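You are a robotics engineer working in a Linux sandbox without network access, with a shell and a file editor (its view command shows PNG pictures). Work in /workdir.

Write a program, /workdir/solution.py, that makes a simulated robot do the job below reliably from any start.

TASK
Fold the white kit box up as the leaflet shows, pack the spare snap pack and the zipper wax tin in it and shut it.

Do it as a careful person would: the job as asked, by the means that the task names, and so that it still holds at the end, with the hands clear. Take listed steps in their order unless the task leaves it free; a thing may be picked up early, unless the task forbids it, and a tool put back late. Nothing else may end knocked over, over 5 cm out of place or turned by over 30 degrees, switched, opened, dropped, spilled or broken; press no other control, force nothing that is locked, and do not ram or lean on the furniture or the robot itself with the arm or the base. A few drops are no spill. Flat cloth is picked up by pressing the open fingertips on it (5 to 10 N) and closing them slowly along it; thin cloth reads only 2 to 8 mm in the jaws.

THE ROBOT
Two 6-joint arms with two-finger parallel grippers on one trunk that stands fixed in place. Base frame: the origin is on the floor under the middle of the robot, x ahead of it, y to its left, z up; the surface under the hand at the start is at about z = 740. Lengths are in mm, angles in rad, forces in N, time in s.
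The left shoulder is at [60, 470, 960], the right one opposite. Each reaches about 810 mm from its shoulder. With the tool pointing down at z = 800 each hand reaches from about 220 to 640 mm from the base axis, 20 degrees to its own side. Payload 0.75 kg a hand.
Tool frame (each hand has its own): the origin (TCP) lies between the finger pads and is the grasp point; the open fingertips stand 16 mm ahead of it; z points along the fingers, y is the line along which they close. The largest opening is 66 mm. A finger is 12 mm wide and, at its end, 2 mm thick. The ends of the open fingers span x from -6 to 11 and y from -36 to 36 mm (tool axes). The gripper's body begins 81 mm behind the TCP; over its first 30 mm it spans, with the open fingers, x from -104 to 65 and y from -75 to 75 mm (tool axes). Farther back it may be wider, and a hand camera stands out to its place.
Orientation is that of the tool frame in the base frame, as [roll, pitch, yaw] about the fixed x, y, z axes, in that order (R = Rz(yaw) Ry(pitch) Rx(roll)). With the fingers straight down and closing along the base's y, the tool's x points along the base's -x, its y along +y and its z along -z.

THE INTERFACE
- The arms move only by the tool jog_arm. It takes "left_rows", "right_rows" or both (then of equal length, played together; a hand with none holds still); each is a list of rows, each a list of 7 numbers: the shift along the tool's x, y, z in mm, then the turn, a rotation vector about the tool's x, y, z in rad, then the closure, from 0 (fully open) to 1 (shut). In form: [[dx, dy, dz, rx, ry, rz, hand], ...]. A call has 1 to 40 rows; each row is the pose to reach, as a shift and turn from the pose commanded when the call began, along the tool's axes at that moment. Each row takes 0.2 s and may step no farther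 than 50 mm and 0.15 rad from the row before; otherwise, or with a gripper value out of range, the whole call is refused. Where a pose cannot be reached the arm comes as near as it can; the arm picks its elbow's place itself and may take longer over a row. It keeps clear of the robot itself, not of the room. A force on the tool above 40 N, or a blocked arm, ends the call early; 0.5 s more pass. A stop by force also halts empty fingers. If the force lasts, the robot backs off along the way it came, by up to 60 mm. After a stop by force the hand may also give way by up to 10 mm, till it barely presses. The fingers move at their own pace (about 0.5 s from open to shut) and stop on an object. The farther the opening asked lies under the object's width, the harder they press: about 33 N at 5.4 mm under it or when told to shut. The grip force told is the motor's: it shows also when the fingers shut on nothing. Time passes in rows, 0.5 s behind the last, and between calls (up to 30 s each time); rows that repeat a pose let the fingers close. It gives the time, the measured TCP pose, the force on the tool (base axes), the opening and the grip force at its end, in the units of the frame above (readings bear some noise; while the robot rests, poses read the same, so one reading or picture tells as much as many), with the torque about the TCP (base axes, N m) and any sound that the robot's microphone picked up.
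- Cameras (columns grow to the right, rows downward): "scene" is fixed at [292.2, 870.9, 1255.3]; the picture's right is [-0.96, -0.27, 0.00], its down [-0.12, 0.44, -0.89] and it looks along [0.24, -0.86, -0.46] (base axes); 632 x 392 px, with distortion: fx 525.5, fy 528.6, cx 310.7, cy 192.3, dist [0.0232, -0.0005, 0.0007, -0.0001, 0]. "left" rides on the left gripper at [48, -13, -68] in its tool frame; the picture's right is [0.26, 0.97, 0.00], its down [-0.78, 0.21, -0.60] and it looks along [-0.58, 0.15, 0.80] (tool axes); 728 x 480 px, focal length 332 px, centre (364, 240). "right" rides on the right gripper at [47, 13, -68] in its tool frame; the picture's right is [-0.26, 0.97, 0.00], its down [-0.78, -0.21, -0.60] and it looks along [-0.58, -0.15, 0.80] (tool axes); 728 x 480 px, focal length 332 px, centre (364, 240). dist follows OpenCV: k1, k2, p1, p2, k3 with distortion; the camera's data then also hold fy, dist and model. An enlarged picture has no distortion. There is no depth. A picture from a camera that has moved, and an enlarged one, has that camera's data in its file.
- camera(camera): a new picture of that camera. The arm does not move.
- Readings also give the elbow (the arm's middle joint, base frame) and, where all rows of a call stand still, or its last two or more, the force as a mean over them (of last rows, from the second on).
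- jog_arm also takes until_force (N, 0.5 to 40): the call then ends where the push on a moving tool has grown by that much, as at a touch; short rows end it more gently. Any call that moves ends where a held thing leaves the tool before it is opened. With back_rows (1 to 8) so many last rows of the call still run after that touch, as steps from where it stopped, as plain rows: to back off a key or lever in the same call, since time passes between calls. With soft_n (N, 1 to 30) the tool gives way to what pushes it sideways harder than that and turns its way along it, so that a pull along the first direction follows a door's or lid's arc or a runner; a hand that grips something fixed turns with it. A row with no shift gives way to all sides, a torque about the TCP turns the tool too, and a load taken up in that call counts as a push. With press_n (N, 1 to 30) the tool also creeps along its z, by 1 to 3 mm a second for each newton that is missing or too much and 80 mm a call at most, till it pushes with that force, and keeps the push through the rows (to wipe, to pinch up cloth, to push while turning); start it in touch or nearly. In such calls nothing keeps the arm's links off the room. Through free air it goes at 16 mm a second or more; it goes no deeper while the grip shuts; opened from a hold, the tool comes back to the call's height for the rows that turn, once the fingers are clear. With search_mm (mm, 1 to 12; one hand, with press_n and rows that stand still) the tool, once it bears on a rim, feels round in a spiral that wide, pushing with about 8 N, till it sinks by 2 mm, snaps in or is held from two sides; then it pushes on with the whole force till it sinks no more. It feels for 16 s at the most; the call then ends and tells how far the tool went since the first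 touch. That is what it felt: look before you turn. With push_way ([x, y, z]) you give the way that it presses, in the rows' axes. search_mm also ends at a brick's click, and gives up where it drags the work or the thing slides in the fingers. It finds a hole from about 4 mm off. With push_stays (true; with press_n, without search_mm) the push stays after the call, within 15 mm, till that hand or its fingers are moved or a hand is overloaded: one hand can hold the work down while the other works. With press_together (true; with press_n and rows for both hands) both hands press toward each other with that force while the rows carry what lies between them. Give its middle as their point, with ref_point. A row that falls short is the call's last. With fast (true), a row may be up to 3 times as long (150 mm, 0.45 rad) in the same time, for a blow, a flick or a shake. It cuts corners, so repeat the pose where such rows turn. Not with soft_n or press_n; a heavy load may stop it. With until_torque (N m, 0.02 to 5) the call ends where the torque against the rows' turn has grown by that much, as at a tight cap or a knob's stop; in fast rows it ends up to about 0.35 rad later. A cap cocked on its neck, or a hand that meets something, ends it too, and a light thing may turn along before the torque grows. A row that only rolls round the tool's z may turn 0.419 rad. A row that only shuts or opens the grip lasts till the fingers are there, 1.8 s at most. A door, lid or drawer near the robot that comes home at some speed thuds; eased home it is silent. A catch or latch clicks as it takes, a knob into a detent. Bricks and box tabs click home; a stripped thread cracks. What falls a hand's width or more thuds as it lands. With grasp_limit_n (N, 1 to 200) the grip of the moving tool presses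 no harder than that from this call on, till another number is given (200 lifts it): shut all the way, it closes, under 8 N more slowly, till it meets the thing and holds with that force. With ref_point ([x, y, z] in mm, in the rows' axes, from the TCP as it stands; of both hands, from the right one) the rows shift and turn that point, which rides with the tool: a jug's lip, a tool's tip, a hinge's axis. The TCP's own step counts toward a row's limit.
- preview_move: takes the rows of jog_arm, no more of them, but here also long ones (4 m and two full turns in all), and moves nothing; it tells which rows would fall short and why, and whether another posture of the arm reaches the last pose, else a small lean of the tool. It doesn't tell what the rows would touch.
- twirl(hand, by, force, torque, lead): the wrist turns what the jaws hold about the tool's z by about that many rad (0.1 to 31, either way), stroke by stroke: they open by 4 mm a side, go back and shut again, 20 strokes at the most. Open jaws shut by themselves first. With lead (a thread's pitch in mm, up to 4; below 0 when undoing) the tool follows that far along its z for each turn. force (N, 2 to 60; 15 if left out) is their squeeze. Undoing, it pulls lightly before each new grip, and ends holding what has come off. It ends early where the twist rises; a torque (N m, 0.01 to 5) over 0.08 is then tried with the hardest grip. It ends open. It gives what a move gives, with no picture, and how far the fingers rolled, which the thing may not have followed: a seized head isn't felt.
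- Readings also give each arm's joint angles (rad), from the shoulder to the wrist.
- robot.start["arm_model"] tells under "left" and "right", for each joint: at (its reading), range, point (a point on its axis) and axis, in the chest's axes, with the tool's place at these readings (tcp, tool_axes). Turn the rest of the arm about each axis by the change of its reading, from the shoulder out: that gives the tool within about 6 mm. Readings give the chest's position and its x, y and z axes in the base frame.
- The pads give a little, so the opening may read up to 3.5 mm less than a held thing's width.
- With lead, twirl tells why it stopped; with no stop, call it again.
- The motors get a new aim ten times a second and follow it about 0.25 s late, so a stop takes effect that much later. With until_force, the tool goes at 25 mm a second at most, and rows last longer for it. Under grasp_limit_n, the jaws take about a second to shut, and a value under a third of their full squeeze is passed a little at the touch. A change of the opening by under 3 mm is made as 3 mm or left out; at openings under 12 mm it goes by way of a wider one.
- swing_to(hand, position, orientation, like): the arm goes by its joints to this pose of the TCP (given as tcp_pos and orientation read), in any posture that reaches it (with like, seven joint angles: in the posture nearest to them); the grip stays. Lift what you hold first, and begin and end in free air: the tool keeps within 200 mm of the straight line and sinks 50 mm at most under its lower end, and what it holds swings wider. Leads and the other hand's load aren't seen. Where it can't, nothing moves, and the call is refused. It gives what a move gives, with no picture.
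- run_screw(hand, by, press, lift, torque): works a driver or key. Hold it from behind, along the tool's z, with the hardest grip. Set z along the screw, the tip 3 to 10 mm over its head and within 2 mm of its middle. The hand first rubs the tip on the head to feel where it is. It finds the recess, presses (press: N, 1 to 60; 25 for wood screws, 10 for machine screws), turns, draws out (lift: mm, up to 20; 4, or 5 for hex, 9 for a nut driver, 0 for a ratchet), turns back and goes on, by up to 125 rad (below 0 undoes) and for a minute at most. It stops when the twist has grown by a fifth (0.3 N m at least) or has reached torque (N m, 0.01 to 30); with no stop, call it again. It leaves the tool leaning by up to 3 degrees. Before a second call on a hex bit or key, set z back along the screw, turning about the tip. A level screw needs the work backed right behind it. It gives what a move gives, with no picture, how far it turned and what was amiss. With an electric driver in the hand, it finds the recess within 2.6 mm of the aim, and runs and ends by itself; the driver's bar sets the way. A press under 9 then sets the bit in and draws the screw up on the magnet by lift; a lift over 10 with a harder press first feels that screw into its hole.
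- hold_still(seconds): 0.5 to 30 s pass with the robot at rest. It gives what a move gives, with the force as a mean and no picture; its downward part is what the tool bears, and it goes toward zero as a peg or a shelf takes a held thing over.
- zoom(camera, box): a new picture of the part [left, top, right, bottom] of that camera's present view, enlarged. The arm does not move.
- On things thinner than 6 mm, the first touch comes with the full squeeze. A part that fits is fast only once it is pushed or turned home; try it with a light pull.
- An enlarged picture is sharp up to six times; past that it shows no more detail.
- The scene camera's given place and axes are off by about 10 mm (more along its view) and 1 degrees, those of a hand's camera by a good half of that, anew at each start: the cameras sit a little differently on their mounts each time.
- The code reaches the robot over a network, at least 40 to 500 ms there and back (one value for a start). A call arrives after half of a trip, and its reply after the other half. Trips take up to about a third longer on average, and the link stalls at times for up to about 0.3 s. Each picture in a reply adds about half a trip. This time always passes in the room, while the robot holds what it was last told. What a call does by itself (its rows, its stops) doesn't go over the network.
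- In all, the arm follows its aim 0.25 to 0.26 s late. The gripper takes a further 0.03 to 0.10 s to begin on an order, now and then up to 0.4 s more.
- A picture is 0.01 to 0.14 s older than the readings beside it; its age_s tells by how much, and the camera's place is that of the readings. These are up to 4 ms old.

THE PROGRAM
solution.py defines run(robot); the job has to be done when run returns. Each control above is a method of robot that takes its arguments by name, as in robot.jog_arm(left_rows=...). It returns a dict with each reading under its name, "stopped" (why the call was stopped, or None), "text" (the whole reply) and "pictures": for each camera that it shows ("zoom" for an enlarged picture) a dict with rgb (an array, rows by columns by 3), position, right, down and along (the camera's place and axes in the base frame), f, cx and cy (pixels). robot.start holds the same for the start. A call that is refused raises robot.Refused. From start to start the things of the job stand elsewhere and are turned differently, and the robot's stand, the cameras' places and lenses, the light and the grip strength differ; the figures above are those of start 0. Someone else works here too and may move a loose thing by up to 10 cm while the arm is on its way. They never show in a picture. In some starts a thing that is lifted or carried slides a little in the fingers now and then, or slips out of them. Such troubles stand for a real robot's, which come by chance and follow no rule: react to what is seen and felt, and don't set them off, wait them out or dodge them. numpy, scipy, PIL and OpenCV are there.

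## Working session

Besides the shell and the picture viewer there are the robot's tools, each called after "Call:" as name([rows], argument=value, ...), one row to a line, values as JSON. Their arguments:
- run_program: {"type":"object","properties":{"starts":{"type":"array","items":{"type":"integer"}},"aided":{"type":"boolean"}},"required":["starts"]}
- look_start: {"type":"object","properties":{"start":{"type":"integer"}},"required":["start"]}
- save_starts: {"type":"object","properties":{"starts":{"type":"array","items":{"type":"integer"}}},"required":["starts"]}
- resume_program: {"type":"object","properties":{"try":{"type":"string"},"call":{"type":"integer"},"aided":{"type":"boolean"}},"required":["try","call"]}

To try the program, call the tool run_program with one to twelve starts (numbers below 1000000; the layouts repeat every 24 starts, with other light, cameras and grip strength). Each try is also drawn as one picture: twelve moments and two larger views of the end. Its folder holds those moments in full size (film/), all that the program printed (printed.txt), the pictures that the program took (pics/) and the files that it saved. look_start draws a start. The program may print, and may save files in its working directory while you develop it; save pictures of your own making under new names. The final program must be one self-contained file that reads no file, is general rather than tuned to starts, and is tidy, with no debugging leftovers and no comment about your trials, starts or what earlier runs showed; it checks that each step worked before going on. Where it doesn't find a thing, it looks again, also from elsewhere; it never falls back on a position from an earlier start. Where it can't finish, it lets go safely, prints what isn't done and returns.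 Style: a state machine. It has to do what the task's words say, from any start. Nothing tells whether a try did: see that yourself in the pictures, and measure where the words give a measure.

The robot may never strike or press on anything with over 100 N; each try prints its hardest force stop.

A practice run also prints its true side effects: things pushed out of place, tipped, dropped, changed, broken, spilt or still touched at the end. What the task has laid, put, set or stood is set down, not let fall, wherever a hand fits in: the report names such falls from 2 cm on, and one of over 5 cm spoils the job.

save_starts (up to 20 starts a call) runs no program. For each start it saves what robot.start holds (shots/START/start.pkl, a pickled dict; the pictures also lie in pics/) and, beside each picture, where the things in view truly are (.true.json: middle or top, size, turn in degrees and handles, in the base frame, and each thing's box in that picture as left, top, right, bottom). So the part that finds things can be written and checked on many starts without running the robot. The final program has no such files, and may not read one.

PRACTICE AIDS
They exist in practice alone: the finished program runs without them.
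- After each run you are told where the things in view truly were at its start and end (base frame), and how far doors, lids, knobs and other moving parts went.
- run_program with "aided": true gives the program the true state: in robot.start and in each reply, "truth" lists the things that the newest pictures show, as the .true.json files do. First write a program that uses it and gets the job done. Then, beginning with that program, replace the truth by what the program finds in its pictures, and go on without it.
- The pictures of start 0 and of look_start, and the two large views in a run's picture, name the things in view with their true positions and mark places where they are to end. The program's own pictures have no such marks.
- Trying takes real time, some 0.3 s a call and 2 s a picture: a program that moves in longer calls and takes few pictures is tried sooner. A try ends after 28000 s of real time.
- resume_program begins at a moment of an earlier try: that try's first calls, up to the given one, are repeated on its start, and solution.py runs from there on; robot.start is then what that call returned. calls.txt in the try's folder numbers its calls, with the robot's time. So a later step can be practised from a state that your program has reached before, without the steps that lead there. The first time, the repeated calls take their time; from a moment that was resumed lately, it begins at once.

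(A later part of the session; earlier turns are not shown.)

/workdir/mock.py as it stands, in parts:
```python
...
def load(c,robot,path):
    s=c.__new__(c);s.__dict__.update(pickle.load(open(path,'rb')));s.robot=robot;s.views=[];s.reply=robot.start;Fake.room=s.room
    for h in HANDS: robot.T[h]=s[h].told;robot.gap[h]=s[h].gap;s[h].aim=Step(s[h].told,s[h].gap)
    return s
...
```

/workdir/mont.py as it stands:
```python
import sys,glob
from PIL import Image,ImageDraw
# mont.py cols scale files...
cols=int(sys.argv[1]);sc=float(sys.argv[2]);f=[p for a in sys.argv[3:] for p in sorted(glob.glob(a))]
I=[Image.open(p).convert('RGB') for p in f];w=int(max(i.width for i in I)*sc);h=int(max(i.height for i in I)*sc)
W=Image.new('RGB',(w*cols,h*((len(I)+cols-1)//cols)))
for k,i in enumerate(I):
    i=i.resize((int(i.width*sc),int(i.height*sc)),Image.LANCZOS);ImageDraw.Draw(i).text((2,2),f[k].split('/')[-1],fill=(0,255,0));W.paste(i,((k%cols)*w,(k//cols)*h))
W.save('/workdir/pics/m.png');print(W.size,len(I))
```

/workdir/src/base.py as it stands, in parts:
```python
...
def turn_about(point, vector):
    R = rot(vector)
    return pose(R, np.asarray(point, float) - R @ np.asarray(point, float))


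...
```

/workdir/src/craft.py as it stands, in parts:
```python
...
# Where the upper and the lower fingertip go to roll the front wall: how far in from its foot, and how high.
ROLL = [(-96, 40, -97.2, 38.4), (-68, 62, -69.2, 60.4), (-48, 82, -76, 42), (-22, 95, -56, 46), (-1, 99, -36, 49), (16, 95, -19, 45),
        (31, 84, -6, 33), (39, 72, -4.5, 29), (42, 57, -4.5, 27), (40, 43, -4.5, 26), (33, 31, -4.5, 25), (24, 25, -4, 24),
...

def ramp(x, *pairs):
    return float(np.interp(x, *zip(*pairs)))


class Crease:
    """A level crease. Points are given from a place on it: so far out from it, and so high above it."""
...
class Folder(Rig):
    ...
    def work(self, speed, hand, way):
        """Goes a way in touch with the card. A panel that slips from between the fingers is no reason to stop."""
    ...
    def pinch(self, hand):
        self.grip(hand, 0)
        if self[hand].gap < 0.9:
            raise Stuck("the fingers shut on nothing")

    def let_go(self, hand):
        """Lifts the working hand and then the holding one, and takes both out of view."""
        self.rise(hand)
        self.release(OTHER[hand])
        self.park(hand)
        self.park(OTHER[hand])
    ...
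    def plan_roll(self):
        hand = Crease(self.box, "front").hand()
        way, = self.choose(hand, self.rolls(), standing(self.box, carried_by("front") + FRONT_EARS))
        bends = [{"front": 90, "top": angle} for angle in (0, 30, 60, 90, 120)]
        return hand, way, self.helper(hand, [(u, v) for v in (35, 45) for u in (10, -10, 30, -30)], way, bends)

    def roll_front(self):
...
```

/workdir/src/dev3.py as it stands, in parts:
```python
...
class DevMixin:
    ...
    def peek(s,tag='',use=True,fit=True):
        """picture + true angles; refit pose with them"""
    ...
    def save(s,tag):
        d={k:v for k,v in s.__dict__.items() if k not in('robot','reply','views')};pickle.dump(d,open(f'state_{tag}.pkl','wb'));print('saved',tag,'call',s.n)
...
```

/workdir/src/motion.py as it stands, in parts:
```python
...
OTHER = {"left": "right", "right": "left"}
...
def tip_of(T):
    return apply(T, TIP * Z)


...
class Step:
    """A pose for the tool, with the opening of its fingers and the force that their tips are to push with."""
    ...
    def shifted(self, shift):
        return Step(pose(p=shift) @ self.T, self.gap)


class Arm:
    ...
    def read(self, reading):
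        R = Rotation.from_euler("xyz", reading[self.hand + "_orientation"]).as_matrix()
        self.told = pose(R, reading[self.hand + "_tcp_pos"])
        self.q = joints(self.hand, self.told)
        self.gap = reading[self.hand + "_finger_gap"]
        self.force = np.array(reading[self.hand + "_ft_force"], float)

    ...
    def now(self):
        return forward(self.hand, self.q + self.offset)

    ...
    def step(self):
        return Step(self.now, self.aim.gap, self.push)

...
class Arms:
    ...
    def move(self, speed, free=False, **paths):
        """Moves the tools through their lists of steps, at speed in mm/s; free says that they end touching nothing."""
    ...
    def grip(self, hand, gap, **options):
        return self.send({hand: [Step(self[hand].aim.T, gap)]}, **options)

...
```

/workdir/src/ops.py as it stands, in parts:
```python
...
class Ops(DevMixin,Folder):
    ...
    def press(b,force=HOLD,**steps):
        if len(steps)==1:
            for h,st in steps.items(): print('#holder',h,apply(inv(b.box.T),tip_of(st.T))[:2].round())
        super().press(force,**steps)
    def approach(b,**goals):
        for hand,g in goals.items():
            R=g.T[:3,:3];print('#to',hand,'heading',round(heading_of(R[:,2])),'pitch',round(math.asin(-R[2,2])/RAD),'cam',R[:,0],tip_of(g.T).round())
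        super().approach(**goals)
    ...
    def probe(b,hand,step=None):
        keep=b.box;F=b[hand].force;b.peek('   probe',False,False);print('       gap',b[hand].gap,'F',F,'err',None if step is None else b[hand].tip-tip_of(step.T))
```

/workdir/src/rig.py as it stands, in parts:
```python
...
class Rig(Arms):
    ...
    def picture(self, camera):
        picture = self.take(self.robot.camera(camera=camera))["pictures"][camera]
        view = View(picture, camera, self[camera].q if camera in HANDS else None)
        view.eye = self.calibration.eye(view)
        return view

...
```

```bash
cd /workdir; cat src/space.py src/rig.py src/dev3.py src/ops.py
```

```text
from calib import *
from scipy.spatial import ConvexHull
import functools, itertools
# ---8<---
# ---------------------------------------------------------------- the hands' shape and the room they need

STAND = (188.0, 842.0)


def block(*spans):
    return np.array(list(itertools.product(*spans)), float)


def thinned(points, cell):
    return points[np.unique(np.round(points / cell), axis=0, return_index=True)[1]]


@functools.cache
def hand_shape(hand, gap):
    """A hand as convex parts, in its tool frame: points on their surface, their planes, and each part's first plane."""
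    finger = np.vstack([block(x, y, [TIP - depth]) for depth, x, y in (
        (0, (-3, 8), (0, 2)), (62, (-26, 30), (4.5, 26)), (72, (-26, 30), (5, 27.5)), (97, (-18, 22), (6, 27.5)))])
    eye = MOUNT[hand][1, 3]
    parts = [(finger + Y * gap / 2) * [1, s, 1] for s in (-1, 1)] + [
        block((-20, 22), (-75, 75), (-103, -75)), block((-35, 35), (-45, 45), (-104, -96)),
        block((40, 66), (eye - 13, eye + 13), (-90, -63)), block((-38, 25), (-28, 28), (-230, -104)),
        np.vstack([block((-108, -60), (-22, 22), (-135, -90)), block((-60, -20), (-12, 12), (-150, -125))])]
    points, planes = [], []
    for part in parts:
        hull = ConvexHull(part)
        planes.append(np.unique(hull.equations.round(4), axis=0))
        for a, b, c in part[hull.simplices]:
            n = int(max(map(np.linalg.norm, (b - a, c - a, c - b))) / 8) + 1
            points += [a + (b - a) * i / n + (c - a) * j / n for i in range(n + 1) for j in range(n + 1 - i)]
    return np.vstack(parts + [thinned(np.array(points), 10)]), np.vstack(planes), np.cumsum([0] + list(map(len, planes)))[:-1]


def hand_points(hand, step):
    return apply(step.T, hand_shape(hand, 6 * round(step.gap / 6))[0])


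def clearance(hand, step, points):
    """About how far the points are from the hand, up to 60 mm."""
    _, planes, firsts = hand_shape(hand, 6 * round(step.gap / 6))
    points = apply(inv(step.T), points)
    points = points[(np.abs(points - [-20, 0, -105]) < [150, 135, 185]).all(1)]
    if not len(points):
        return 60.0
    return min(60.0, np.maximum.reduceat(points @ planes[:, :3].T + planes[:, 3], firsts, axis=1).min())


def arm_line(hand, step):
    """Points on the middle line of the forearm and the wrist."""
    _, points, T = chain(hand, joints(hand, step.T))
    return np.vstack([np.linspace(points[2], points[4], 10), np.linspace(points[4], apply(T, -110 * Z), 4)])


class Sweep:
    """The room that an arm passes through, and other points for the other arm to keep away from."""

    def __init__(self, hand, steps, *others):
        self.hand = OTHER[hand]
        steps = steps[:1] + between({hand: steps}, 20, 0.2)[hand]
        self.points = np.vstack([thinned(np.vstack([hand_points(hand, step) for step in steps]), 9), *others])
        self.line = thinned(np.vstack([arm_line(hand, step) for step in steps]), 15)

    def leaves(self, step):
        """The room that is left to the other arm at a step."""
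        apart = np.linalg.norm(arm_line(self.hand, step)[:, None] - self.line, axis=-1).min()
        return min(apart - 100, clearance(self.hand, step, self.points))


def panel_points(name):
    corners, lengths, along, _ = SIDES[name]
    rim = [corner + t * d for corner, length, t in zip(corners, lengths, along) for d in np.arange(0, length, 5)]
    face = grid(*(np.arange(low + 5, high, 10) for low, high in zip(corners.min(0), corners.max(0))), 0).reshape(-1, 3)
    return np.vstack([lift(rim), face[within(name, face)]])


PANEL_POINTS = {name: panel_points(name) for name in PANELS}


def standing(box, without=()):
    """Points on the parts of the box that rise from the table."""
    points = np.vstack([apply(T, PANEL_POINTS[name]) for name, T in box.frames().items() if name not in without])
    return points[points[:, 2] > TABLE + 8]


def pointing(heading, pitch, roll):
    """The tool's axes when it points along the heading, pitch degrees downward; at roll 0 its camera is underneath."""
    return rot(Z * heading * RAD) @ rot(Y * (90 + pitch) * RAD) @ rot(Z * roll * RAD)


def holding(R, local, point):
    """The pose with axes R that brings a point of the tool to a point in the room."""
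    return pose(R, np.asarray(point, float) - R @ np.asarray(local, float))


def fingertip(R, point):
    """The shut fingers, resting with their lowest corner at the point's height."""
    low = (block((-3, 8), (-2, 2), [0]) @ R.T)
    return Step(holding(R, TIP * Z + R.T @ low[low[:, 2] < low[:, 2].min() + 0.6].mean(0), point), 0.0)


def blade(R, point, behind, gap=OPEN):
    """The open hand with the tip of one finger at the point: the one that lies toward behind."""
    return Step(holding(R, [2.5, math.copysign(gap / 2 + 1, R[:, 1] @ behind), TIP], point), gap)


def heading_of(vector):
    return math.atan2(vector[1], vector[0]) / RAD
from room import *
# ---8<---
# ---------------------------------------------------------------- moving and looking

HOLD, SLIDE = 13.0, 10.0
PARKED = {hand: Step(holding(pointing(-e * 45, 80, 0), TIP * Z, [330, e * 220, 980]), OPEN) for hand, e in zip(HANDS, (1, -1))}


class Stuck(Exception):
    """A step cannot be done, or did not work."""


class Rig(Arms):
    """The two arms and the cameras, with what is known of the table and the box."""

    obstacles = np.empty((0, 3))

    # -- looking

    def picture(self, camera):
        picture = self.take(self.robot.camera(camera=camera))["pictures"][camera]
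        view = View(picture, camera, self[camera].q if camera in HANDS else None)
        view.eye = self.calibration.eye(view)
        return view

    def close_up(self, points, margin=25):
        """An enlarged picture of the points from the scene camera."""
        self.scene.eye = self.calibration.eye(self.scene)
        pixels = self.scene.project(points)
        low, high = pixels.min(0) - margin, pixels.max(0) + margin
        frame = np.r_[low, high].clip(0, np.tile(self.scene.size, 2))
        view = View(self.take(self.robot.zoom(camera="scene", box=[int(c) for c in frame]))["pictures"]["zoom"], "scene")
        view.eye = self.calibration.eye(view)
        return view

    def viewpoints(self, hand, count):
        """Poses that show the flat blank to a hand's camera from very different postures of the arm."""
        poses, other = [], Sweep(OTHER[hand], [self[OTHER[hand]].step])
        for far in (220, 300, 380, 460):
            for u, v, turn, pitch, roll in itertools.product(
                    (-40, 40), (-50, 50, 130), (-60, -30, 0, 30, 60), (55, 70, 85), (0, 60, -60, 110, -110)):
                target = self.box.point(u, v)
                R = pointing(heading_of(target - SHOULDER[hand]) + turn, pitch, roll)
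                step = Step(holding(R, apply(MOUNT[hand], far * Z), target), OPEN)
                if (R @ MOUNT[hand][:3, 2])[2] < -0.6 and tip_of(step.T)[2] > TABLE + 95 and self[hand].spare(step.T) > 0.12:
                    if self.roomy(hand, step, 45) and other.leaves(step) > 50:
                        poses.append((joints(hand, step.T), step))
            if far >= 300 and len(poses) > 40:
                break
        chosen = [min(poses, key=lambda p: np.linalg.norm(p[0] - self[hand].q))]
        while len(chosen) < count:
            chosen.append(max(poses, key=lambda p: min(np.linalg.norm((p[0] - c[0]) * [3, 2, 2, 1, 1, 0.5]) for c in chosen)))
        return [step for _, step in min(itertools.permutations(chosen), key=lambda order: np.abs(np.diff(
            [self[hand].q, *(q for q, _ in order), self[hand].q], axis=0)).max(1).sum())]

    def fit_blank(self, view, box, mm):
        doubt = spread(view.eye[:3, 3] - box.T[:3, 3], 10, 0.04) + np.diag([15, 15, 0.1, 0.001, 0.001, 0.05]) ** 2
        return Fit(view, box, doubt, mm=mm)

    def calibrate(self):
        self.scene = View(self.robot.start["pictures"]["scene"], "scene")
        self.calibration = calibration = Calibration(self.scene)
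        guess = search_box(self.scene, Box(pose(p=TABLE * Z)))[0]
        calibration.fits = [self.fit_blank(self.scene, guess, 25)]
        self.box = calibration.solve(guess)
        self.scene.eye = calibration.eye(self.scene)
        self.room = Room(self.scene, self.box)
        self.park(*HANDS)
        calibration.fits = [self.fit_blank(self.close_up(self.box.corners()), self.box, 10)]
        for hand in HANDS:
            views = []
            for step in self.viewpoints(hand, 4):
                self.travel(**{hand: step})
                views.append(self.picture(hand))
                fit = self.fit_blank(views[-1], self.box, 50)
                if fit.share > 0.7 and fit.count > 90:
                    calibration.fits.append(fit)
                    self.box = calibration.solve(self.box)
            calibration.fingers[hand] = fit_fingers(views, self[hand].gap)[:2]
            self.park(hand)
        self.box = calibration.solve(self.box)
        for hand in HANDS:
            self[hand].offset = calibration.offsets(hand)[0]
        self.scene.eye = calibration.eye(self.scene)
        self.room = Room(self.scene, self.box)

    # -- moving through free air

    def roomy(self, hand, step, margin=8):
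        """Whether the hand keeps off the table, the robot's stand and what stands behind the box."""
        points = apply(step.T, hand_shape(hand, 6 * round(step.gap / 6))[0][:88])
        if points[32:, 2].min() < TABLE + margin or ((points[:, 0] < STAND[0]) & (points[:, 2] < STAND[1])).any():
            return False
        if points[:, 2].min() < TABLE - 2:
            tips, roots = points[:32].reshape(2, 4, 4, 3).swapaxes(0, 1)[:2]
            fingers = np.linspace(tips, roots, 25)
            if self.room.depth(fingers[fingers[..., 2] < TABLE + 1]).max() > -6:
                return False
        return self.room.depth(points).max() < self.room.back - margin and clearance(hand, step, self.obstacles) > margin

    def allowed(self, hand, steps):
        return all(self[hand].spare(step.T) > 0 and self.roomy(hand, step) for step in steps)

    def above(self, hand, step):
        """The same pose, high enough to pass over the box."""
        height = max(self.box.corners()[:, 2].max(), TABLE + 25) + 25
        return step.shifted(Z * max(0, height - hand_points(hand, step)[:, 2].min()))

    def route(self, hand, start, goal, straight):
        """A way over the box that turns the wrist evenly in its joints; straight keeps the fingertips on a line."""
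        a, b = joints(hand, start.T), joints(hand, goal.T)
        steps = []
        for t in np.linspace(0, 1, math.ceil(np.abs(b - a).max() / 0.1) + 2)[1:-1]:
            step = Step(forward(hand, a + (b - a) * t), goal.gap)
            steps.append(self.above(hand, step.shifted(straight * (tip_of(blend(start.T, goal.T, t)) - tip_of(step.T)))))
        return steps + [goal]

    def best_route(self, hand, goal, others):
        """The way to the goal that leaves the most room to the other arm at its given steps, and that room."""
        start, taken = self[hand].step, Sweep(OTHER[hand], others)

        def room(way):
            turns = np.abs(np.diff([joints(hand, step.T) for step in [start] + way], axis=0)).max()
            return min(25, *map(taken.leaves, way)) - 50 * (turns > 0.3 or not self.allowed(hand, way[:-1]))
        best = (-np.inf, None)
        for straight in (1, 0.5, 0, None):
            way = (self.route(hand, start, goal, straight) if straight is not None else
                   self.route(hand, start, PARKED[hand], 0) + self.route(hand, PARKED[hand], goal, 0))
            best = max(best, (room(way), way), key=lambda option: option[0])
            if best[0] >= 25:
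                break
        return best

    def travel(self, **goals):
        """Takes the hands to the goals, together if they have the room, else one after the other."""
        plans = {}
        for first in goals:
            second = OTHER[first]
            room, way = self.best_route(first, goals[first], [self[second].step])
            if second not in goals:
                plans[room] = [{first: way}]
                continue
            more, last = self.best_route(second, goals[second], [self[first].step] + way)
            if min(room, more) > 15:
                plans = {room: [{first: way, second: last}]}
                break
            more, last = self.best_route(second, goals[second], [goals[first]])
            plans[min(room, more)] = [{first: way}, {second: last}]
        for ways in plans[max(plans)]:
            count = max(map(len, ways.values()))
            if not self.move(230, True, **{hand: way + way[-1:] * (count - len(way)) for hand, way in ways.items()}):
                raise Stuck("an arm was stopped on its way")

    def rise(self, *hands):
        self.move(120, True, **{hand: [self.above(hand, self[hand].step.shifted(Z))] for hand in hands})

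    def park(self, *hands):
        self.rise(*hands)
        self.travel(**{hand: PARKED[hand] for hand in hands})

    def approach(self, **goals):
        """Goes over the box to the goals and down to them."""
        self.rise(*goals)
        self.travel(**{hand: self.above(hand, goal) for hand, goal in goals.items()})
        if not self.place(100, **{hand: [goal] for hand, goal in goals.items()}):
            raise Stuck("a hand met something on its way down")

    # -- pressing on the card

    def press(self, force=HOLD, **steps):
        self.approach(**{hand: step.shifted(10 * Z) for hand, step in steps.items()})
        self.move(30, **{hand: [step, Step(step.T, step.gap, -force * Z)] for hand, step in steps.items()})

    def release(self, *hands):
        self.move(40, **{hand: [self[hand].step.shifted(0 * Z), self[hand].step.shifted(10 * Z)] for hand in hands})

    def holder(self, hand, spots, taken):
        """The best way for a hand to press on one of the spots, which are given best first."""
        options = []
        for (k, spot), turn, pitch, roll in itertools.product(
                enumerate(spots), (0, -30, 30, -60, 60), (85, 75, 66, 58, 50), (0, 90, -90, 180)):
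            options.append((k * 3 + (85 - pitch) / 4 + abs(turn) / 30, spot, turn, pitch, roll))
        best = (-np.inf, None)
        for _, spot, turn, pitch, roll in sorted(options, key=lambda option: option[0]):
            if self.room.depth(spot) < 15:
                continue
            step = fingertip(pointing(heading_of(spot - SHOULDER[hand]) + turn, pitch, roll), spot)
            if self.allowed(hand, [step, step.shifted(90 * Z)]):
                room = taken.leaves(step)
                if room > best[0]:
                    best = (room, step)
                if room > 12:
                    break
        if best[0] < 3:
            raise Stuck("no room for the holding hand")
        return best[1]

    # -- sliding the box over the table

    def kept_on_table(self, box):
        """The box, shifted so that it keeps off the back of the table and does not tip over its edge."""
        corners = box.corners()
        shift = min(0, self.room.back - 8 - self.room.depth(corners).max())
        shift = max(shift, 35 - self.room.depth(box.point(0, 45)),
                    (STAND[0] - 3 - corners[corners[:, 2] > TABLE + 30, 0].min(initial=1e3)) / self.room.inward[0])
        return Box(pose(p=lift(self.room.inward) * shift) @ box.T, box.angles)

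    def slide_path(self, goal):
        pivot = pose(p=45 * Y)
        a, b = self.box.T @ pivot, goal.T @ pivot
        count = math.ceil(max(np.linalg.norm(a[:3, 3] - b[:3, 3]) / 25, np.linalg.norm(offset(a, b)[3:]) / 0.15))
        path = [self.box]
        for t in np.linspace(0, 1, count + 1)[1:]:
            T = pose(blend(a, b, t)[:3, :3], blend(a, b, min(1, 1.6 * t))[:3, 3])
            path.append(self.kept_on_table(Box(T @ inv(pivot), self.box.angles)))
        return path

    def sliders(self, path):
        """Ways for both hands to keep a fingertip on the card while it follows the path; None if there are none."""
        probes = [path[k] for k in sorted({round(t) for t in np.linspace(0, len(path) - 1, 4)})]
        walls = [standing(box) for box in probes]
        spots = self.box.flat_spots()

        def steps(hand, boxes, spot, pitch, roll):
            points = [box.point(*spot, 2 * HALF_CARD) for box in boxes]
            return [fingertip(pointing(heading_of(p - SHOULDER[hand]), pitch, roll), p) for p in points]

        def options(hand):
            for spot in spots:
                if min(self.room.depth(box.point(*spot)) for box in probes) < 15:
                    continue
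                for roll in (0, 90, -90, 180):
                    for pitch in (82, 72, 62, 52):
                        way = steps(hand, probes, spot, pitch, roll)
                        if self.allowed(hand, way) and all(clearance(hand, *pair) > 6 for pair in zip(way, walls)):
                            yield way, (spot, pitch, roll)
                            break

        def worth(pair):
            (_, (a, pitch_a, _)), (_, (b, pitch_b, _)) = pair
            return min(math.dist(a, b), 320) + min(pitch_a, pitch_b)
        for (left, one), (right, two) in sorted(itertools.product(*map(options, HANDS)), key=worth, reverse=True):
            if math.dist(one[0], two[0]) > (170 if len(path) > 3 else 90) and all(
                    Sweep("left", [a]).leaves(b) > 18 for a, b in zip(left[::-1], right[::-1])):
                return {"left": steps("left", path, *one), "right": steps("right", path, *two)}
        return None

    def slide(self, goal):
        """One stroke toward the goal, with a fingertip of each hand on the card."""
        path = self.slide_path(goal)
        while not (ways := self.sliders(path)):
            if len(path) <= 2:
                raise Stuck("the hands cannot reach the box together")
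            path = path[:max(2, len(path) * 2 // 3)]
        self.press(SLIDE, **{hand: way[0] for hand, way in ways.items()})
        self.move(60, **{hand: [Step(step.T, 0.0, -SLIDE * Z) for step in way[1:]] for hand, way in ways.items()})
        self.release(*HANDS)
        self.box = path[-1]
        self.park(*HANDS)

    def look(self, loose=None, mm=20):
        view = self.close_up(self.box.corners())
        fit = Fit(view, self.box, np.diag([mm, mm, 0.3, 0.002, 0.002, mm / 200]) ** 2, loose, mm)
        self.box = fit.box.level()
        return fit
from rig import *
from dev import extra
import pickle,time,os
np.set_printoptions(precision=1,suppress=True,linewidth=200)
NAMES={'front':'front wall','top':'wall top','inner':'inner wall','back':'back wall','lid':'lid','flap':'lid flap'}
for s,n in ((-1,'left'),(1,'right')):
    NAMES['side',s]=n+' side';NAMES['wing',s]=n+' lid wing';NAMES['ear',s,-1]=n+' front ear';NAMES['ear',s,1]=n+' back ear'
def short(k): return k if isinstance(k,str) else k[0][0]+''.join('-+'[x>0] for x in k[1:])
class DevMixin:
    truth=None;t=0;n=0;views=None;mock=False
    def take(s,r):
        super().take(r)
        if s.truth is None: s.truth={};s.views=[];s.n=-1
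        s.t=r.get('time_s',s.t);s.n+=1
        for t in r.get('truth') or []: s.truth[t['name'].replace('white kit box ','')]=t
        e=[l for l in extra(r) if l.strip()] if 'text' in r else []
        if e and 'time_s' in r and len(r.get('pictures') or [])<2: print('  !',s.n,[l[:160] for l in e])
        return r
    def true_angles(s): return {k:float(s.truth[n]['now']) for k,n in NAMES.items() if n in s.truth}
    def peek(s,tag='',use=True,fit=True):
        """picture + true angles; refit pose with them"""
        view=s.close_up(np.vstack([s.box.corners(),s.box.point(0,0,110)]));A=s.true_angles()
        if use and not s.mock: s.box=s.box.bent(A)
        o=''
        if fit and not s.mock:
            f=Fit(view,s.box.bent(A),np.diag([20,20,.3,.002,.002,.1])**2,None,20)
            if f.share<.45:
                g=search_box(s.picture('scene'),s.box.bent(A))[0];view=s.close_up(g.corners());f2=Fit(view,g,np.diag([20,20,.3,.002,.002,.1])**2,None,20);print('  searched',f.share,f2.share);f=max(f,f2,key=lambda f:f.share)
            d=offset(f.box.T,s.box.T)[[0,1,5]]/[1,1,RAD];s.box=Box(f.box.level().T,s.box.angles);o=f'moved {d} fit {f.share:.2f}'
        print(f'{tag} #{s.n} t={s.t:.0f}',' '.join(f'{short(k)}={v:.0f}' for k,v in A.items() if abs(v)>.9),o,'tilt',s.truth['white kit box']['tilt'])
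        if not s.mock: pickle.dump(dict(tag=tag,view={k:v for k,v in view.__dict__.items() if k not in('smooth','hidden')},box=s.box.bent(A),hands={h:s[h].step for h in HANDS},n=s.n),open('peeks.pkl','ab'))
        return A
    def err(s,h,step,tag=''):
        print('   ',tag,h,'err',s[h].tip-tip_of(step.T),'F',s[h].force,'gap',s[h].gap)
    def save(s,tag):
        d={k:v for k,v in s.__dict__.items() if k not in('robot','reply','views')};pickle.dump(d,open(f'state_{tag}.pkl','wb'));print('saved',tag,'call',s.n)
    @classmethod
    def load(c,robot,path):
        s=c.__new__(c);s.__dict__.update(pickle.load(open(path,'rb')));s.robot=robot;s.views=[];s.reply=robot.start;return s
class Dev(DevMixin,Rig): pass
from dev3 import *
from craft import *
class Ops(DevMixin,Folder):
    def bring(b,goal,tol=10):
        for i in range(6):
            goal=b.kept_on_table(goal);d=offset(goal.T,b.box.T)
            if abs(d[:2]@b.room.inward)<tol and np.linalg.norm(d[:2])<30 and abs(d[5])<.08: break
            b.slide(goal);b.peek('slid')
        print('#at',b.box.T[:2,3],round(b.box.yaw),'depth',round(b.room.depth(b.box.T[:3,3])))
    def press(b,force=HOLD,**steps):
        if len(steps)==1:
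            for h,st in steps.items(): print('#holder',h,apply(inv(b.box.T),tip_of(st.T))[:2].round())
        super().press(force,**steps)
    def approach(b,**goals):
        for hand,g in goals.items():
            R=g.T[:3,:3];print('#to',hand,'heading',round(heading_of(R[:,2])),'pitch',round(math.asin(-R[2,2])/RAD),'cam',R[:,0],tip_of(g.T).round())
        super().approach(**goals)
    def carry(b,goal):
        print('#carry',goal.T[:2,3],round(goal.yaw));super().carry(goal)
    def look(b,*a,**k): b.peek('look')
    def probe(b,hand,step=None):
        keep=b.box;F=b[hand].force;b.peek('   probe',False,False);print('       gap',b[hand].gap,'F',F,'err',None if step is None else b[hand].tip-tip_of(step.T))
```

```bash
cd /workdir; ls runs/048_start15/pics | tail -14; python mont.py 3 0.7 $(ls runs/048_start15/pics/*zoom.png | tail -9)
```

```text
290_zoom.json
290_zoom.png
292_zoom.json
292_zoom.png
295_zoom.json
295_zoom.png
298_zoom.json
298_zoom.png
300_zoom.json
300_zoom.png
302_zoom.json
302_zoom.png
311_zoom.json
311_zoom.png
(1326, 816) 9
```

View /workdir/pics/m.png

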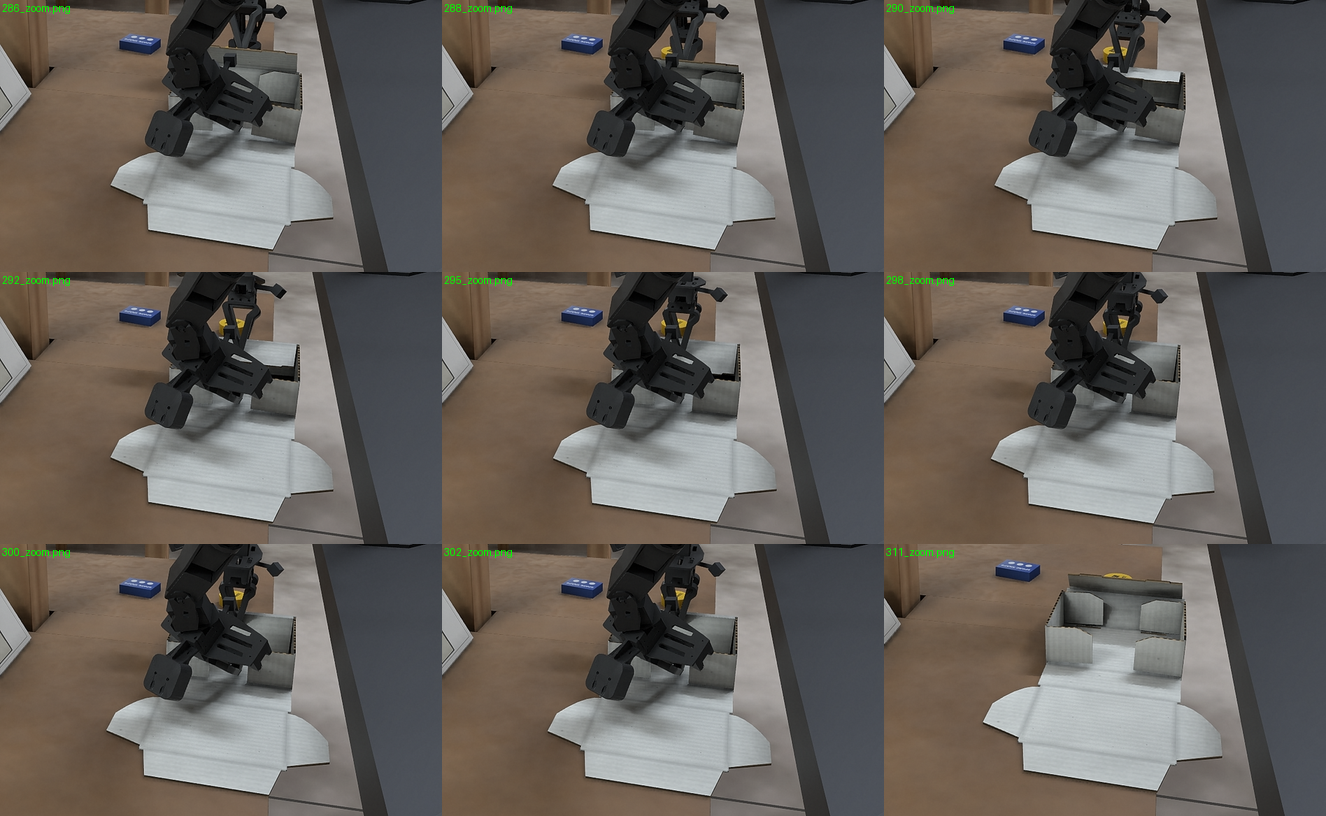

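```bash
cd /workdir; tail -32 runs/048_start15/printed.txt; sed -n 240,266p runs/048_start15/calls.txt | cut -c1-220; sed -n 1,30p src/dev.py
```

```text
#holder left [ 45. -15.]
#to left heading -89 pitch 58 cam [ 0.  -0.8  0.5] [359. -34. 754.]
#to right heading 104 pitch 45 cam [-1.  -0.1  0.1] [ 242. -186.  779.]
 #226 t=492 front=44 top=1 inner=1 s-=86 e--=91 e-+=93 s+=88 e+-=94 e++=93 moved [ 0.5  6.6 -1.4] fit 0.82 tilt 0
saved F call 226
#holder left [-11.  43.]
#to left heading -121 pitch 50 cam [-0.4 -0.7  0.6] [305.  31. 755.]
#to right heading 88 pitch 37 cam [-1.  0. -0.] [ 312. -176.  781.]
   probe #240 t=519 front=91 top=30 inner=13 s-=86 e--=93 e-+=93 s+=87 e+-=94 e++=93  tilt 0
       gap 60.9 F [-3.3 -6.7  5. ] err [-0.7  0.1  4. ]
   probe #242 t=521 front=91 top=47 inner=13 s-=86 e--=93 e-+=93 s+=87 e+-=94 e++=93  tilt 0
       gap 58.0 F [ 0.  -2.4 -1.6] err [-0.3  0.9  6.7]
   probe #244 t=523 front=91 top=71 inner=13 s-=87 e--=95 e-+=93 s+=87 e+-=94 e++=93  tilt 0
       gap 52.5 F [-2.1 -4.6  6. ] err [-0.1  3.3  5.1]
   probe #246 t=525 front=90 top=90 inner=14 s-=89 e--=94 e-+=93 s+=89 e+-=94 e++=93  tilt 0
       gap 45.8 F [-3.  -6.1  5. ] err [-0.7  4.1  5.6]
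  ! 247 ['stopped in row 4 (right hand): the held thing left the tool; the commanded pose is now the measured one']
   probe #249 t=528 front=90 top=98 inner=21 s-=90 e--=92 e-+=93 s+=90 e+-=92 e++=93  tilt 0
       gap 35.7 F [-6.4 -6.3  2.2] err [0.6 5.4 9. ]
  ! 250 ['stopped in row 3 (right hand): the held thing left the tool; the commanded pose is now the measured one']
   probe #252 t=531 front=90 top=98 inner=43 s-=90 e--=91 e-+=93 s+=90 e+-=91 e++=93  tilt 0
       gap 26.4 F [-1.8 -2.1  6.5] err [ 3.   5.1 12.6]
   probe #254 t=532 front=90 top=98 inner=56 s-=90 e--=90 e-+=93 s+=90 e+-=91 e++=93  tilt 0
       gap 17.4 F [-4.5 -6.4  6.9] err [ 3.7  7.8 14.6]
   probe #256 t=533 front=89 top=97 inner=63 s-=90 e--=90 e-+=93 s+=90 e+-=90 e++=93  tilt 0
       gap 14.8 F [-3.3 -5.9  8.1] err [ 4.4  8.5 14.4]
 #264 t=550 front=52 top=56 inner=32 s-=89 e--=89 e-+=93 s+=88 e+-=89 e++=93 moved [4.2 2.9 0. ] fit 0.72 tilt 0
saved R call 264
240 519.1 s zoom
241 520.9 s jog_arm
242 521.0 s zoom
243 523.0 s jog_arm
244 523.1 s zoom
245 524.6 s jog_arm
246 524.7 s zoom
247 526.6 s jog_arm
248 527.6 s jog_arm
249 527.7 s zoom
250 529.6 s jog_arm
251 530.6 s jog_arm
252 530.7 s zoom
253 531.8 s jog_arm
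254 531.9 s zoom
255 533.4 s jog_arm
256 533.5 s zoom
257 535.5 s jog_arm
258 536.7 s jog_arm
259 538.5 s jog_arm
260 539.3 s jog_arm
261 542.4 s jog_arm
262 543.6 s jog_arm
263 549.8 s jog_arm
264 549.9 s zoom
from base import *
from kin0 import *
import time, pickle
np.set_printoptions(precision=1,suppress=True,linewidth=200)
def rd(r,h): return pose(Rotation.from_euler('xyz',r[h+'_orientation']).as_matrix(),r[h+'_tcp_pos'])
class Bot:
    def __init__(s,robot):
        s.robot=robot;s.r=robot.start
        s.cmd={h:rd(s.r,h) for h in SH}
        if s.r['time_s']<.1:
            for h in SH: s.cmd[h][:3,:3]=np.diag([-1.,1,-1])
        s.grip={h:(1. if s.r[h+'_finger_gap']<10 else 0.) for h in SH}
        s.truth={};s.upd(s.r)
    def upd(s,r):
        for t in r.get('truth') or []: s.truth[t['name'].replace('white kit box ','')]=t
    def T(s,h): return rd(s.r,h)
    def go(s,step=30,turn=0.14,hold=0,grip={},verbose=True,**kw):
        paths={h:kw.pop(h) for h in list(kw) if h in SH}
        for h in paths:
            if not isinstance(paths[h],list): paths[h]=[paths[h]]
        s.grip.update(grip)
        n=len(next(iter(paths.values())));seq={h:[] for h in paths};prev={h:s.cmd[h] for h in paths}
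        for i in range(n):
            k=1
            for h in paths:
                D=inv(prev[h])@paths[h][i]
                k=max(k,math.ceil(np.linalg.norm(D[:3,3])/step),math.ceil(np.linalg.norm(rotvec(D[:3,:3]))/turn))
            for h in paths:
                seq[h]+=[blend(prev[h],paths[h][i],(j+1)/k) for j in range(k)];prev[h]=paths[h][i]
        for h in paths: seq[h]+=[seq[h][-1]]*hold
```

```bash
cd /workdir; python - <<'E'
import re
s=open('src/craft.py').read()
a=s.index('ROLL = [');b=s.index('\n\n\ndef ramp')
s=s[:a]+'''ROLL = [(-96, 40, -97.2, 38.4), (-75, 68, -76.2, 66.4), (-53, 88, -81, 48), (-25, 101, -59, 52), (-1, 104, -36, 54), (19, 100, -18, 51),
        (35, 88, -13, 46), (45, 73, -11, 40), (48, 57, -9, 27), (46, 42, -6, 15), (39, 28, -4.5, 13), (29, 18, -4.5, 13), (17, 13, -4, 13)]'''+s[b:]
s=s.replace('''        self.grip(hand, 0)
        self.probe(hand, way[-1])
        self.grip(hand, 30)''','''        self.grip(hand, 0)
        self.probe(hand, way[-1])
        self.move(30, **{hand: [self[hand].step.shifted(0 * Z)]})
        self.probe(hand, way[-1])
        self.grip(hand, 17)
        self.grip(hand, 0)
        self.probe(hand, way[-1])
        self.grip(hand, 30)
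        self.probe(hand, way[-1])''')
open('src/craft.py','w').write(s)
E
grep -n "def extra" -A6 src/dev.py
cat > solution.py <<'E'
import sys; sys.path.insert(0,'/workdir/src')
from ops import *
def run(robot):
    b=Ops.load(robot,'/workdir/runs/048_start15/state_F.pkl')
    b.roll_front();b.peek();b.save('R')
E
python mock.py 15 | tail -5
```

```text
85:def extra(r):
86-    return [l for l in r['text'].split('\n') if not l.startswith(('time_s','left_','right_','chest','stops so far','left joints','right joints'))]
#holder left [-11.  43.]
#to left heading -121 pitch 50 cam [-0.4 -0.7  0.6] [305.  31. 755.]
#to right heading 88 pitch 37 cam [-1.  0. -0.] [ 312. -176.  781.]
15 ok 38 calls 44 s; cpu 3
```

Call:
resume_program(try="048_start15", call=226, aided=true)

```text
start 15: the program ran to its end; ended at 551 s after 43 calls; force stops 0; side effects: none; picture: runs/049_start15/film.png
truly, at the start (base frame, mm): white kit box middle [457.0, 19.0, 741.0], turned 12.0 degrees; spare snap pack middle [515.0, -270.0, 749.0], turned -14.0 degrees; white kit box inside top [457.0, 21.0, 743.0], turned 12.0 degrees; zipper wax tin middle [335.0, -247.0, 749.0], turned 66.0 degrees; white kit box left back ear middle [326.0, 86.0, 741.0], turned to 0.0 degrees (shut 90.0, open 0.0); white kit box left side middle [345.0, -4.0, 741.0], turned to 0.0 degrees (shut 90.0, open 0.0); white kit box left lid wing middle [318.0, 180.0, 741.0], turned to 0.0 degrees (shut 90.0, open 0.0); white kit box left front ear middle [365.0, -95.0, 741.0], turned to -0.0 degrees (shut 90.0, open 0.0); white kit box back wall middle [437.0, 112.0, 741.0], turned to -0.0 degrees (shut 90.0, open 0.0); white kit box lid middle [419.0, 199.0, 741.0], turned to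 0.0 degrees (shut 90.0, open 0.0); white kit box front wall middle [476.0, -73.0, 741.0], turned to -0.0 degrees (shut 90.0, open 0.0); white kit box wall top middle [483.0, -103.0, 741.0], turned to -0.0 degrees (shut 90.0, open 0.0); white kit box inner wall middle [489.0, -133.0, 741.0], turned to -0.0 degrees (shut 90.0, open 0.0); white kit box lid flap middle [401.0, 281.0, 741.0], turned to 0.0 degrees (shut 90.0, open 0.0); white kit box right back ear middle [549.0, 134.0, 741.0], turned to 0.0 degrees (shut 90.0, open 0.0); white kit box right side middle [569.0, 43.0, 741.0], turned to 0.0 degrees (shut 90.0, open 0.0)
truly, at the end (base frame, mm): white kit box middle [316.0, -14.0, 742.0], turned 0.0 degrees; spare snap pack middle [515.0, -270.0, 749.0], turned -14.0 degrees; white kit box inside top [316.0, -13.0, 743.0], turned 0.0 degrees; zipper wax tin middle [335.0, -247.0, 749.0], turned 66.0 degrees; white kit box inner wall middle [316.0, -91.0, 807.0], turned to 37.2 degrees (shut 90.0, open 0.0); white kit box wall top middle [316.0, -114.0, 788.0], turned to 55.8 degrees (shut 90.0, open 0.0); white kit box lid flap middle [317.0, 253.0, 742.0], turned to 0.1 degrees (shut 90.0, open 0.0); white kit box lid middle [317.0, 169.0, 742.0], turned to 0.1 degrees (shut 90.0, open 0.0); white kit box front wall middle [316.0, -98.0, 763.0], turned to 51.3 degrees (shut 90.0, open 0.0); white kit box right front ear middle [375.0, -78.0, 771.0], turned to 89.2 degrees (shut 90.0, open 0.0); white kit box right lid wing middle [419.0, 171.0, 742.0], turned to 0.1 degrees (shut 90.0, open 0.0); white kit box left front ear middle [258.0, -78.0, 769.0], turned to 89.4 degrees (shut 90.0, open 0.0); white kit box left lid wing middle [215.0, 172.0,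 742.0], turned to 0.1 degrees (shut 90.0, open 0.0); white kit box right back ear middle [375.0, 47.0, 771.0], turned to 93.6 degrees (shut 90.0, open 0.0); white kit box back wall middle [316.0, 80.0, 742.0], turned to -0.2 degrees (shut 90.0, open 0.0); white kit box left back ear middle [259.0, 48.0, 769.0], turned to 92.7 degrees (shut 90.0, open 0.0)
truly, parts that move: white kit box left back ear turns from 90 (shut) to 0 (open) degrees: 0 at the start, 0 to 92.7 on the way, 92.7 at the end; white kit box left side turns from 90 (shut) to 0 (open) degrees: 0 at the start, 0 to 90.2 on the way, 89.3 at the end; white kit box left lid wing turns from 90 (shut) to 0 (open) degrees: 0 at the start, 0 to 0.1 on the way, 0.1 at the end; white kit box left front ear turns from 90 (shut) to 0 (open) degrees: -0 at the start, -0 to 94.6 on the way, 89.4 at the end; white kit box back wall turns from 90 (shut) to 0 (open) degrees: -0 at the start, -0.2 to 0.4 on the way, -0.2 at the end; white kit box lid turns from 90 (shut) to 0 (open) degrees: 0 at the start, -0.1 to 0.1 on the way, 0.1 at the end; white kit box front wall turns from 90 (shut) to 0 (open) degrees: -0 at the start, -0 to 90.6 on the way, 51.3 at the end; white kit box wall top turns from 90 (shut) to 0 (open) degrees: -0 at the start, -0 to 97.3 on the way, 55.8 at the end
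#holder left [-11.  43.]
#to left heading -121 pitch 50 cam [-0.4 -0.7  0.6] [305.  31. 755.]
#to right heading 88 pitch 37 cam [-1.  0. -0.] [ 312. -176.  781.]
   probe #240 t=520 front=91 top=30 inner=13 s-=86 e--=93 e-+=93 s+=87 e+-=94 e++=93  tilt 0
       gap 60.6 F [-4.3 -8.   4.1] err [-0.2  0.1  3.1]
   probe #242 t=521 front=91 top=51 inner=13 s-=86 e--=93 e-+=93 s+=87 e+-=94 e++=93  tilt 0
       gap 63.8 F [-3.9 -5.4  4.6] err [-0.7  1.3  4.5]
   probe #244 t=522 front=90 top=70 inner=13 s-=87 e--=95 e-+=93 s+=87 e+-=94 e++=93  tilt 0
       gap 64.1 F [-2.7 -3.9  4.6] err [-0.3  3.   5.5]
   probe #246 t=524 front=90 top=92 inner=12 s-=90 e--=93 e-+=93 s+=90 e+-=94 e++=93  tilt 0
       gap 56.5 F [-3.8 -2.5  5.7] err [0.  4.8 5. ]
   probe #248 t=526 front=88 top=97 inner=28 s-=90 e--=90 e-+=93 s+=90 e+-=90 e++=93  tilt 0
       gap 44.7 F [-3.1 -4.9  5.2] err [0.  3.8 5.4]
  ! 249 ['stopped in row 3 (right hand): the held thing left the tool; the commanded pose is now the measured one']
   probe #251 t=528 front=88 top=96 inner=46 s-=90 e--=90 e-+=93 s+=90 e+-=90 e++=93  tilt 0
       gap 29.9 F [-4.8 -5.2  0.2] err [1.4 3.8 7. ]
   probe #253 t=530 front=89 top=97 inner=63 s-=90 e--=90 e-+=93 s+=90 e+-=90 e++=93  tilt 0
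       gap 20.6 F [-5.2 -5.4  2.2] err [ 3.   4.9 10.8]
   probe #255 t=531 front=89 top=96 inner=65 s-=90 e--=90 e-+=93 s+=90 e+-=90 e++=93  tilt 0
       gap 19.4 F [-4.8 -7.4  3.3] err [ 4.   4.9 11.2]
   probe #257 t=532 front=89 top=95 inner=65 s-=90 e--=90 e-+=93 s+=90 e+-=90 e++=93  tilt 0
       gap 19.1 F [-4.9 -7.5  3. ] err [ 4.1  4.8 11.2]
   probe #260 t=535 front=89 top=93 inner=69 s-=90 e--=90 e-+=93 s+=90 e+-=90 e++=93  tilt 0
       gap 18.6 F [-0.9 -1.5  2.6] err [ 4.4  4.9 11.4]
   probe #262 t=536 front=88 top=89 inner=58 s-=90 e--=90 e-+=93 s+=90 e+-=90 e++=93  tilt 0
       gap 29.9 F [-0.5  0.   1.3] err [ 4.4  5.1 11.5]
 #269 t=551 front=51 top=56 inner=37 s-=89 e--=89 e-+=93 s+=86 e+-=89 e++=94 moved [ 1.8 -2.7  1. ] fit 0.70 tilt 0
saved R call 269
```

```bash
cd /workdir; cat > solution.py <<'E'
import sys; sys.path.insert(0,'/workdir/src')
from ops import *
def run(robot):
    b=Ops.load(robot,'/workdir/runs/048_start15/state_F.pkl')
    print(b.box.T[:3,3],b.box.yaw,b.truth['white kit box'])
    hand, way, holder = b.plan_roll()
    b.press(**holder)
    b.approach(**{hand: way[0]})
    b.work(45, hand, way[1:])
    b.way=way;b.save('P')
    b.grip(hand,0);b.probe(hand,way[-1])
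    cr=Crease(b.box,'front');s0=b[hand].step
    def tilt(a):
        p=tip_of(s0.T)+cr.out*9
        return Step(turn_about(p,-cr.axis*a*RAD)@s0.T,0.)
    for a in (4,8,12,0,12,0):
        b.work(30,hand,[tilt(a)]);print('tilt',a,'pitch',math.asin(-b[hand].now[2,2])/RAD,b[hand].now[:3,2],b.reply[hand+'_torque']);b.probe(hand,way[-1])
    b.picture(hand);b.picture(OTHER[hand])
    b.grip(hand,30);b.probe(hand,way[-1])
E
python mock.py 15 | grep -v probe | tail -22
```

```text
#holder left [-11.  43.]
#to left heading -121 pitch 50 cam [-0.4 -0.7  0.6] [305.  31. 755.]
#to right heading 88 pitch 37 cam [-1.  0. -0.] [ 312. -176.  781.]Traceback (most recent call last):
  File "/workdir/mock.py", line 61, in <module>
    try: runpy.run_path('/workdir/solution.py')['run'](F);P(n,'ok',F.n,'calls',round(F.t),'s; cpu',round(time.time()-t))
         ~~~~~~~~~~~~~~~~~~~~~~~~~~~~~~~~~~~~~~~~~~~~~^^^
  File "/workdir/solution.py", line 17, in run
    b.work(30,hand,[tilt(a)]);print('tilt',a,'pitch',math.asin(-b[hand].now[2,2])/RAD,b[hand].now[:3,2],b.reply[hand+'_torque']);b.probe(hand,way[-1])
                                                                                                        ~~~~~~~^^^^^^^^^^^^^^^^
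KeyError: 'right_torque'
```

```bash
cd /workdir; sed -i "s/b.reply\[hand+'_torque'\]/b.reply.get(hand+'_torque')/" solution.py; python mock.py 15 | grep -v probe | tail -4
```

```text
#holder left [-11.  43.]
#to left heading -121 pitch 50 cam [-0.4 -0.7  0.6] [305.  31. 755.]
#to right heading 88 pitch 37 cam [-1.  0. -0.] [ 312. -176.  781.]
15 ok 26 calls 32 s; cpu 3
```

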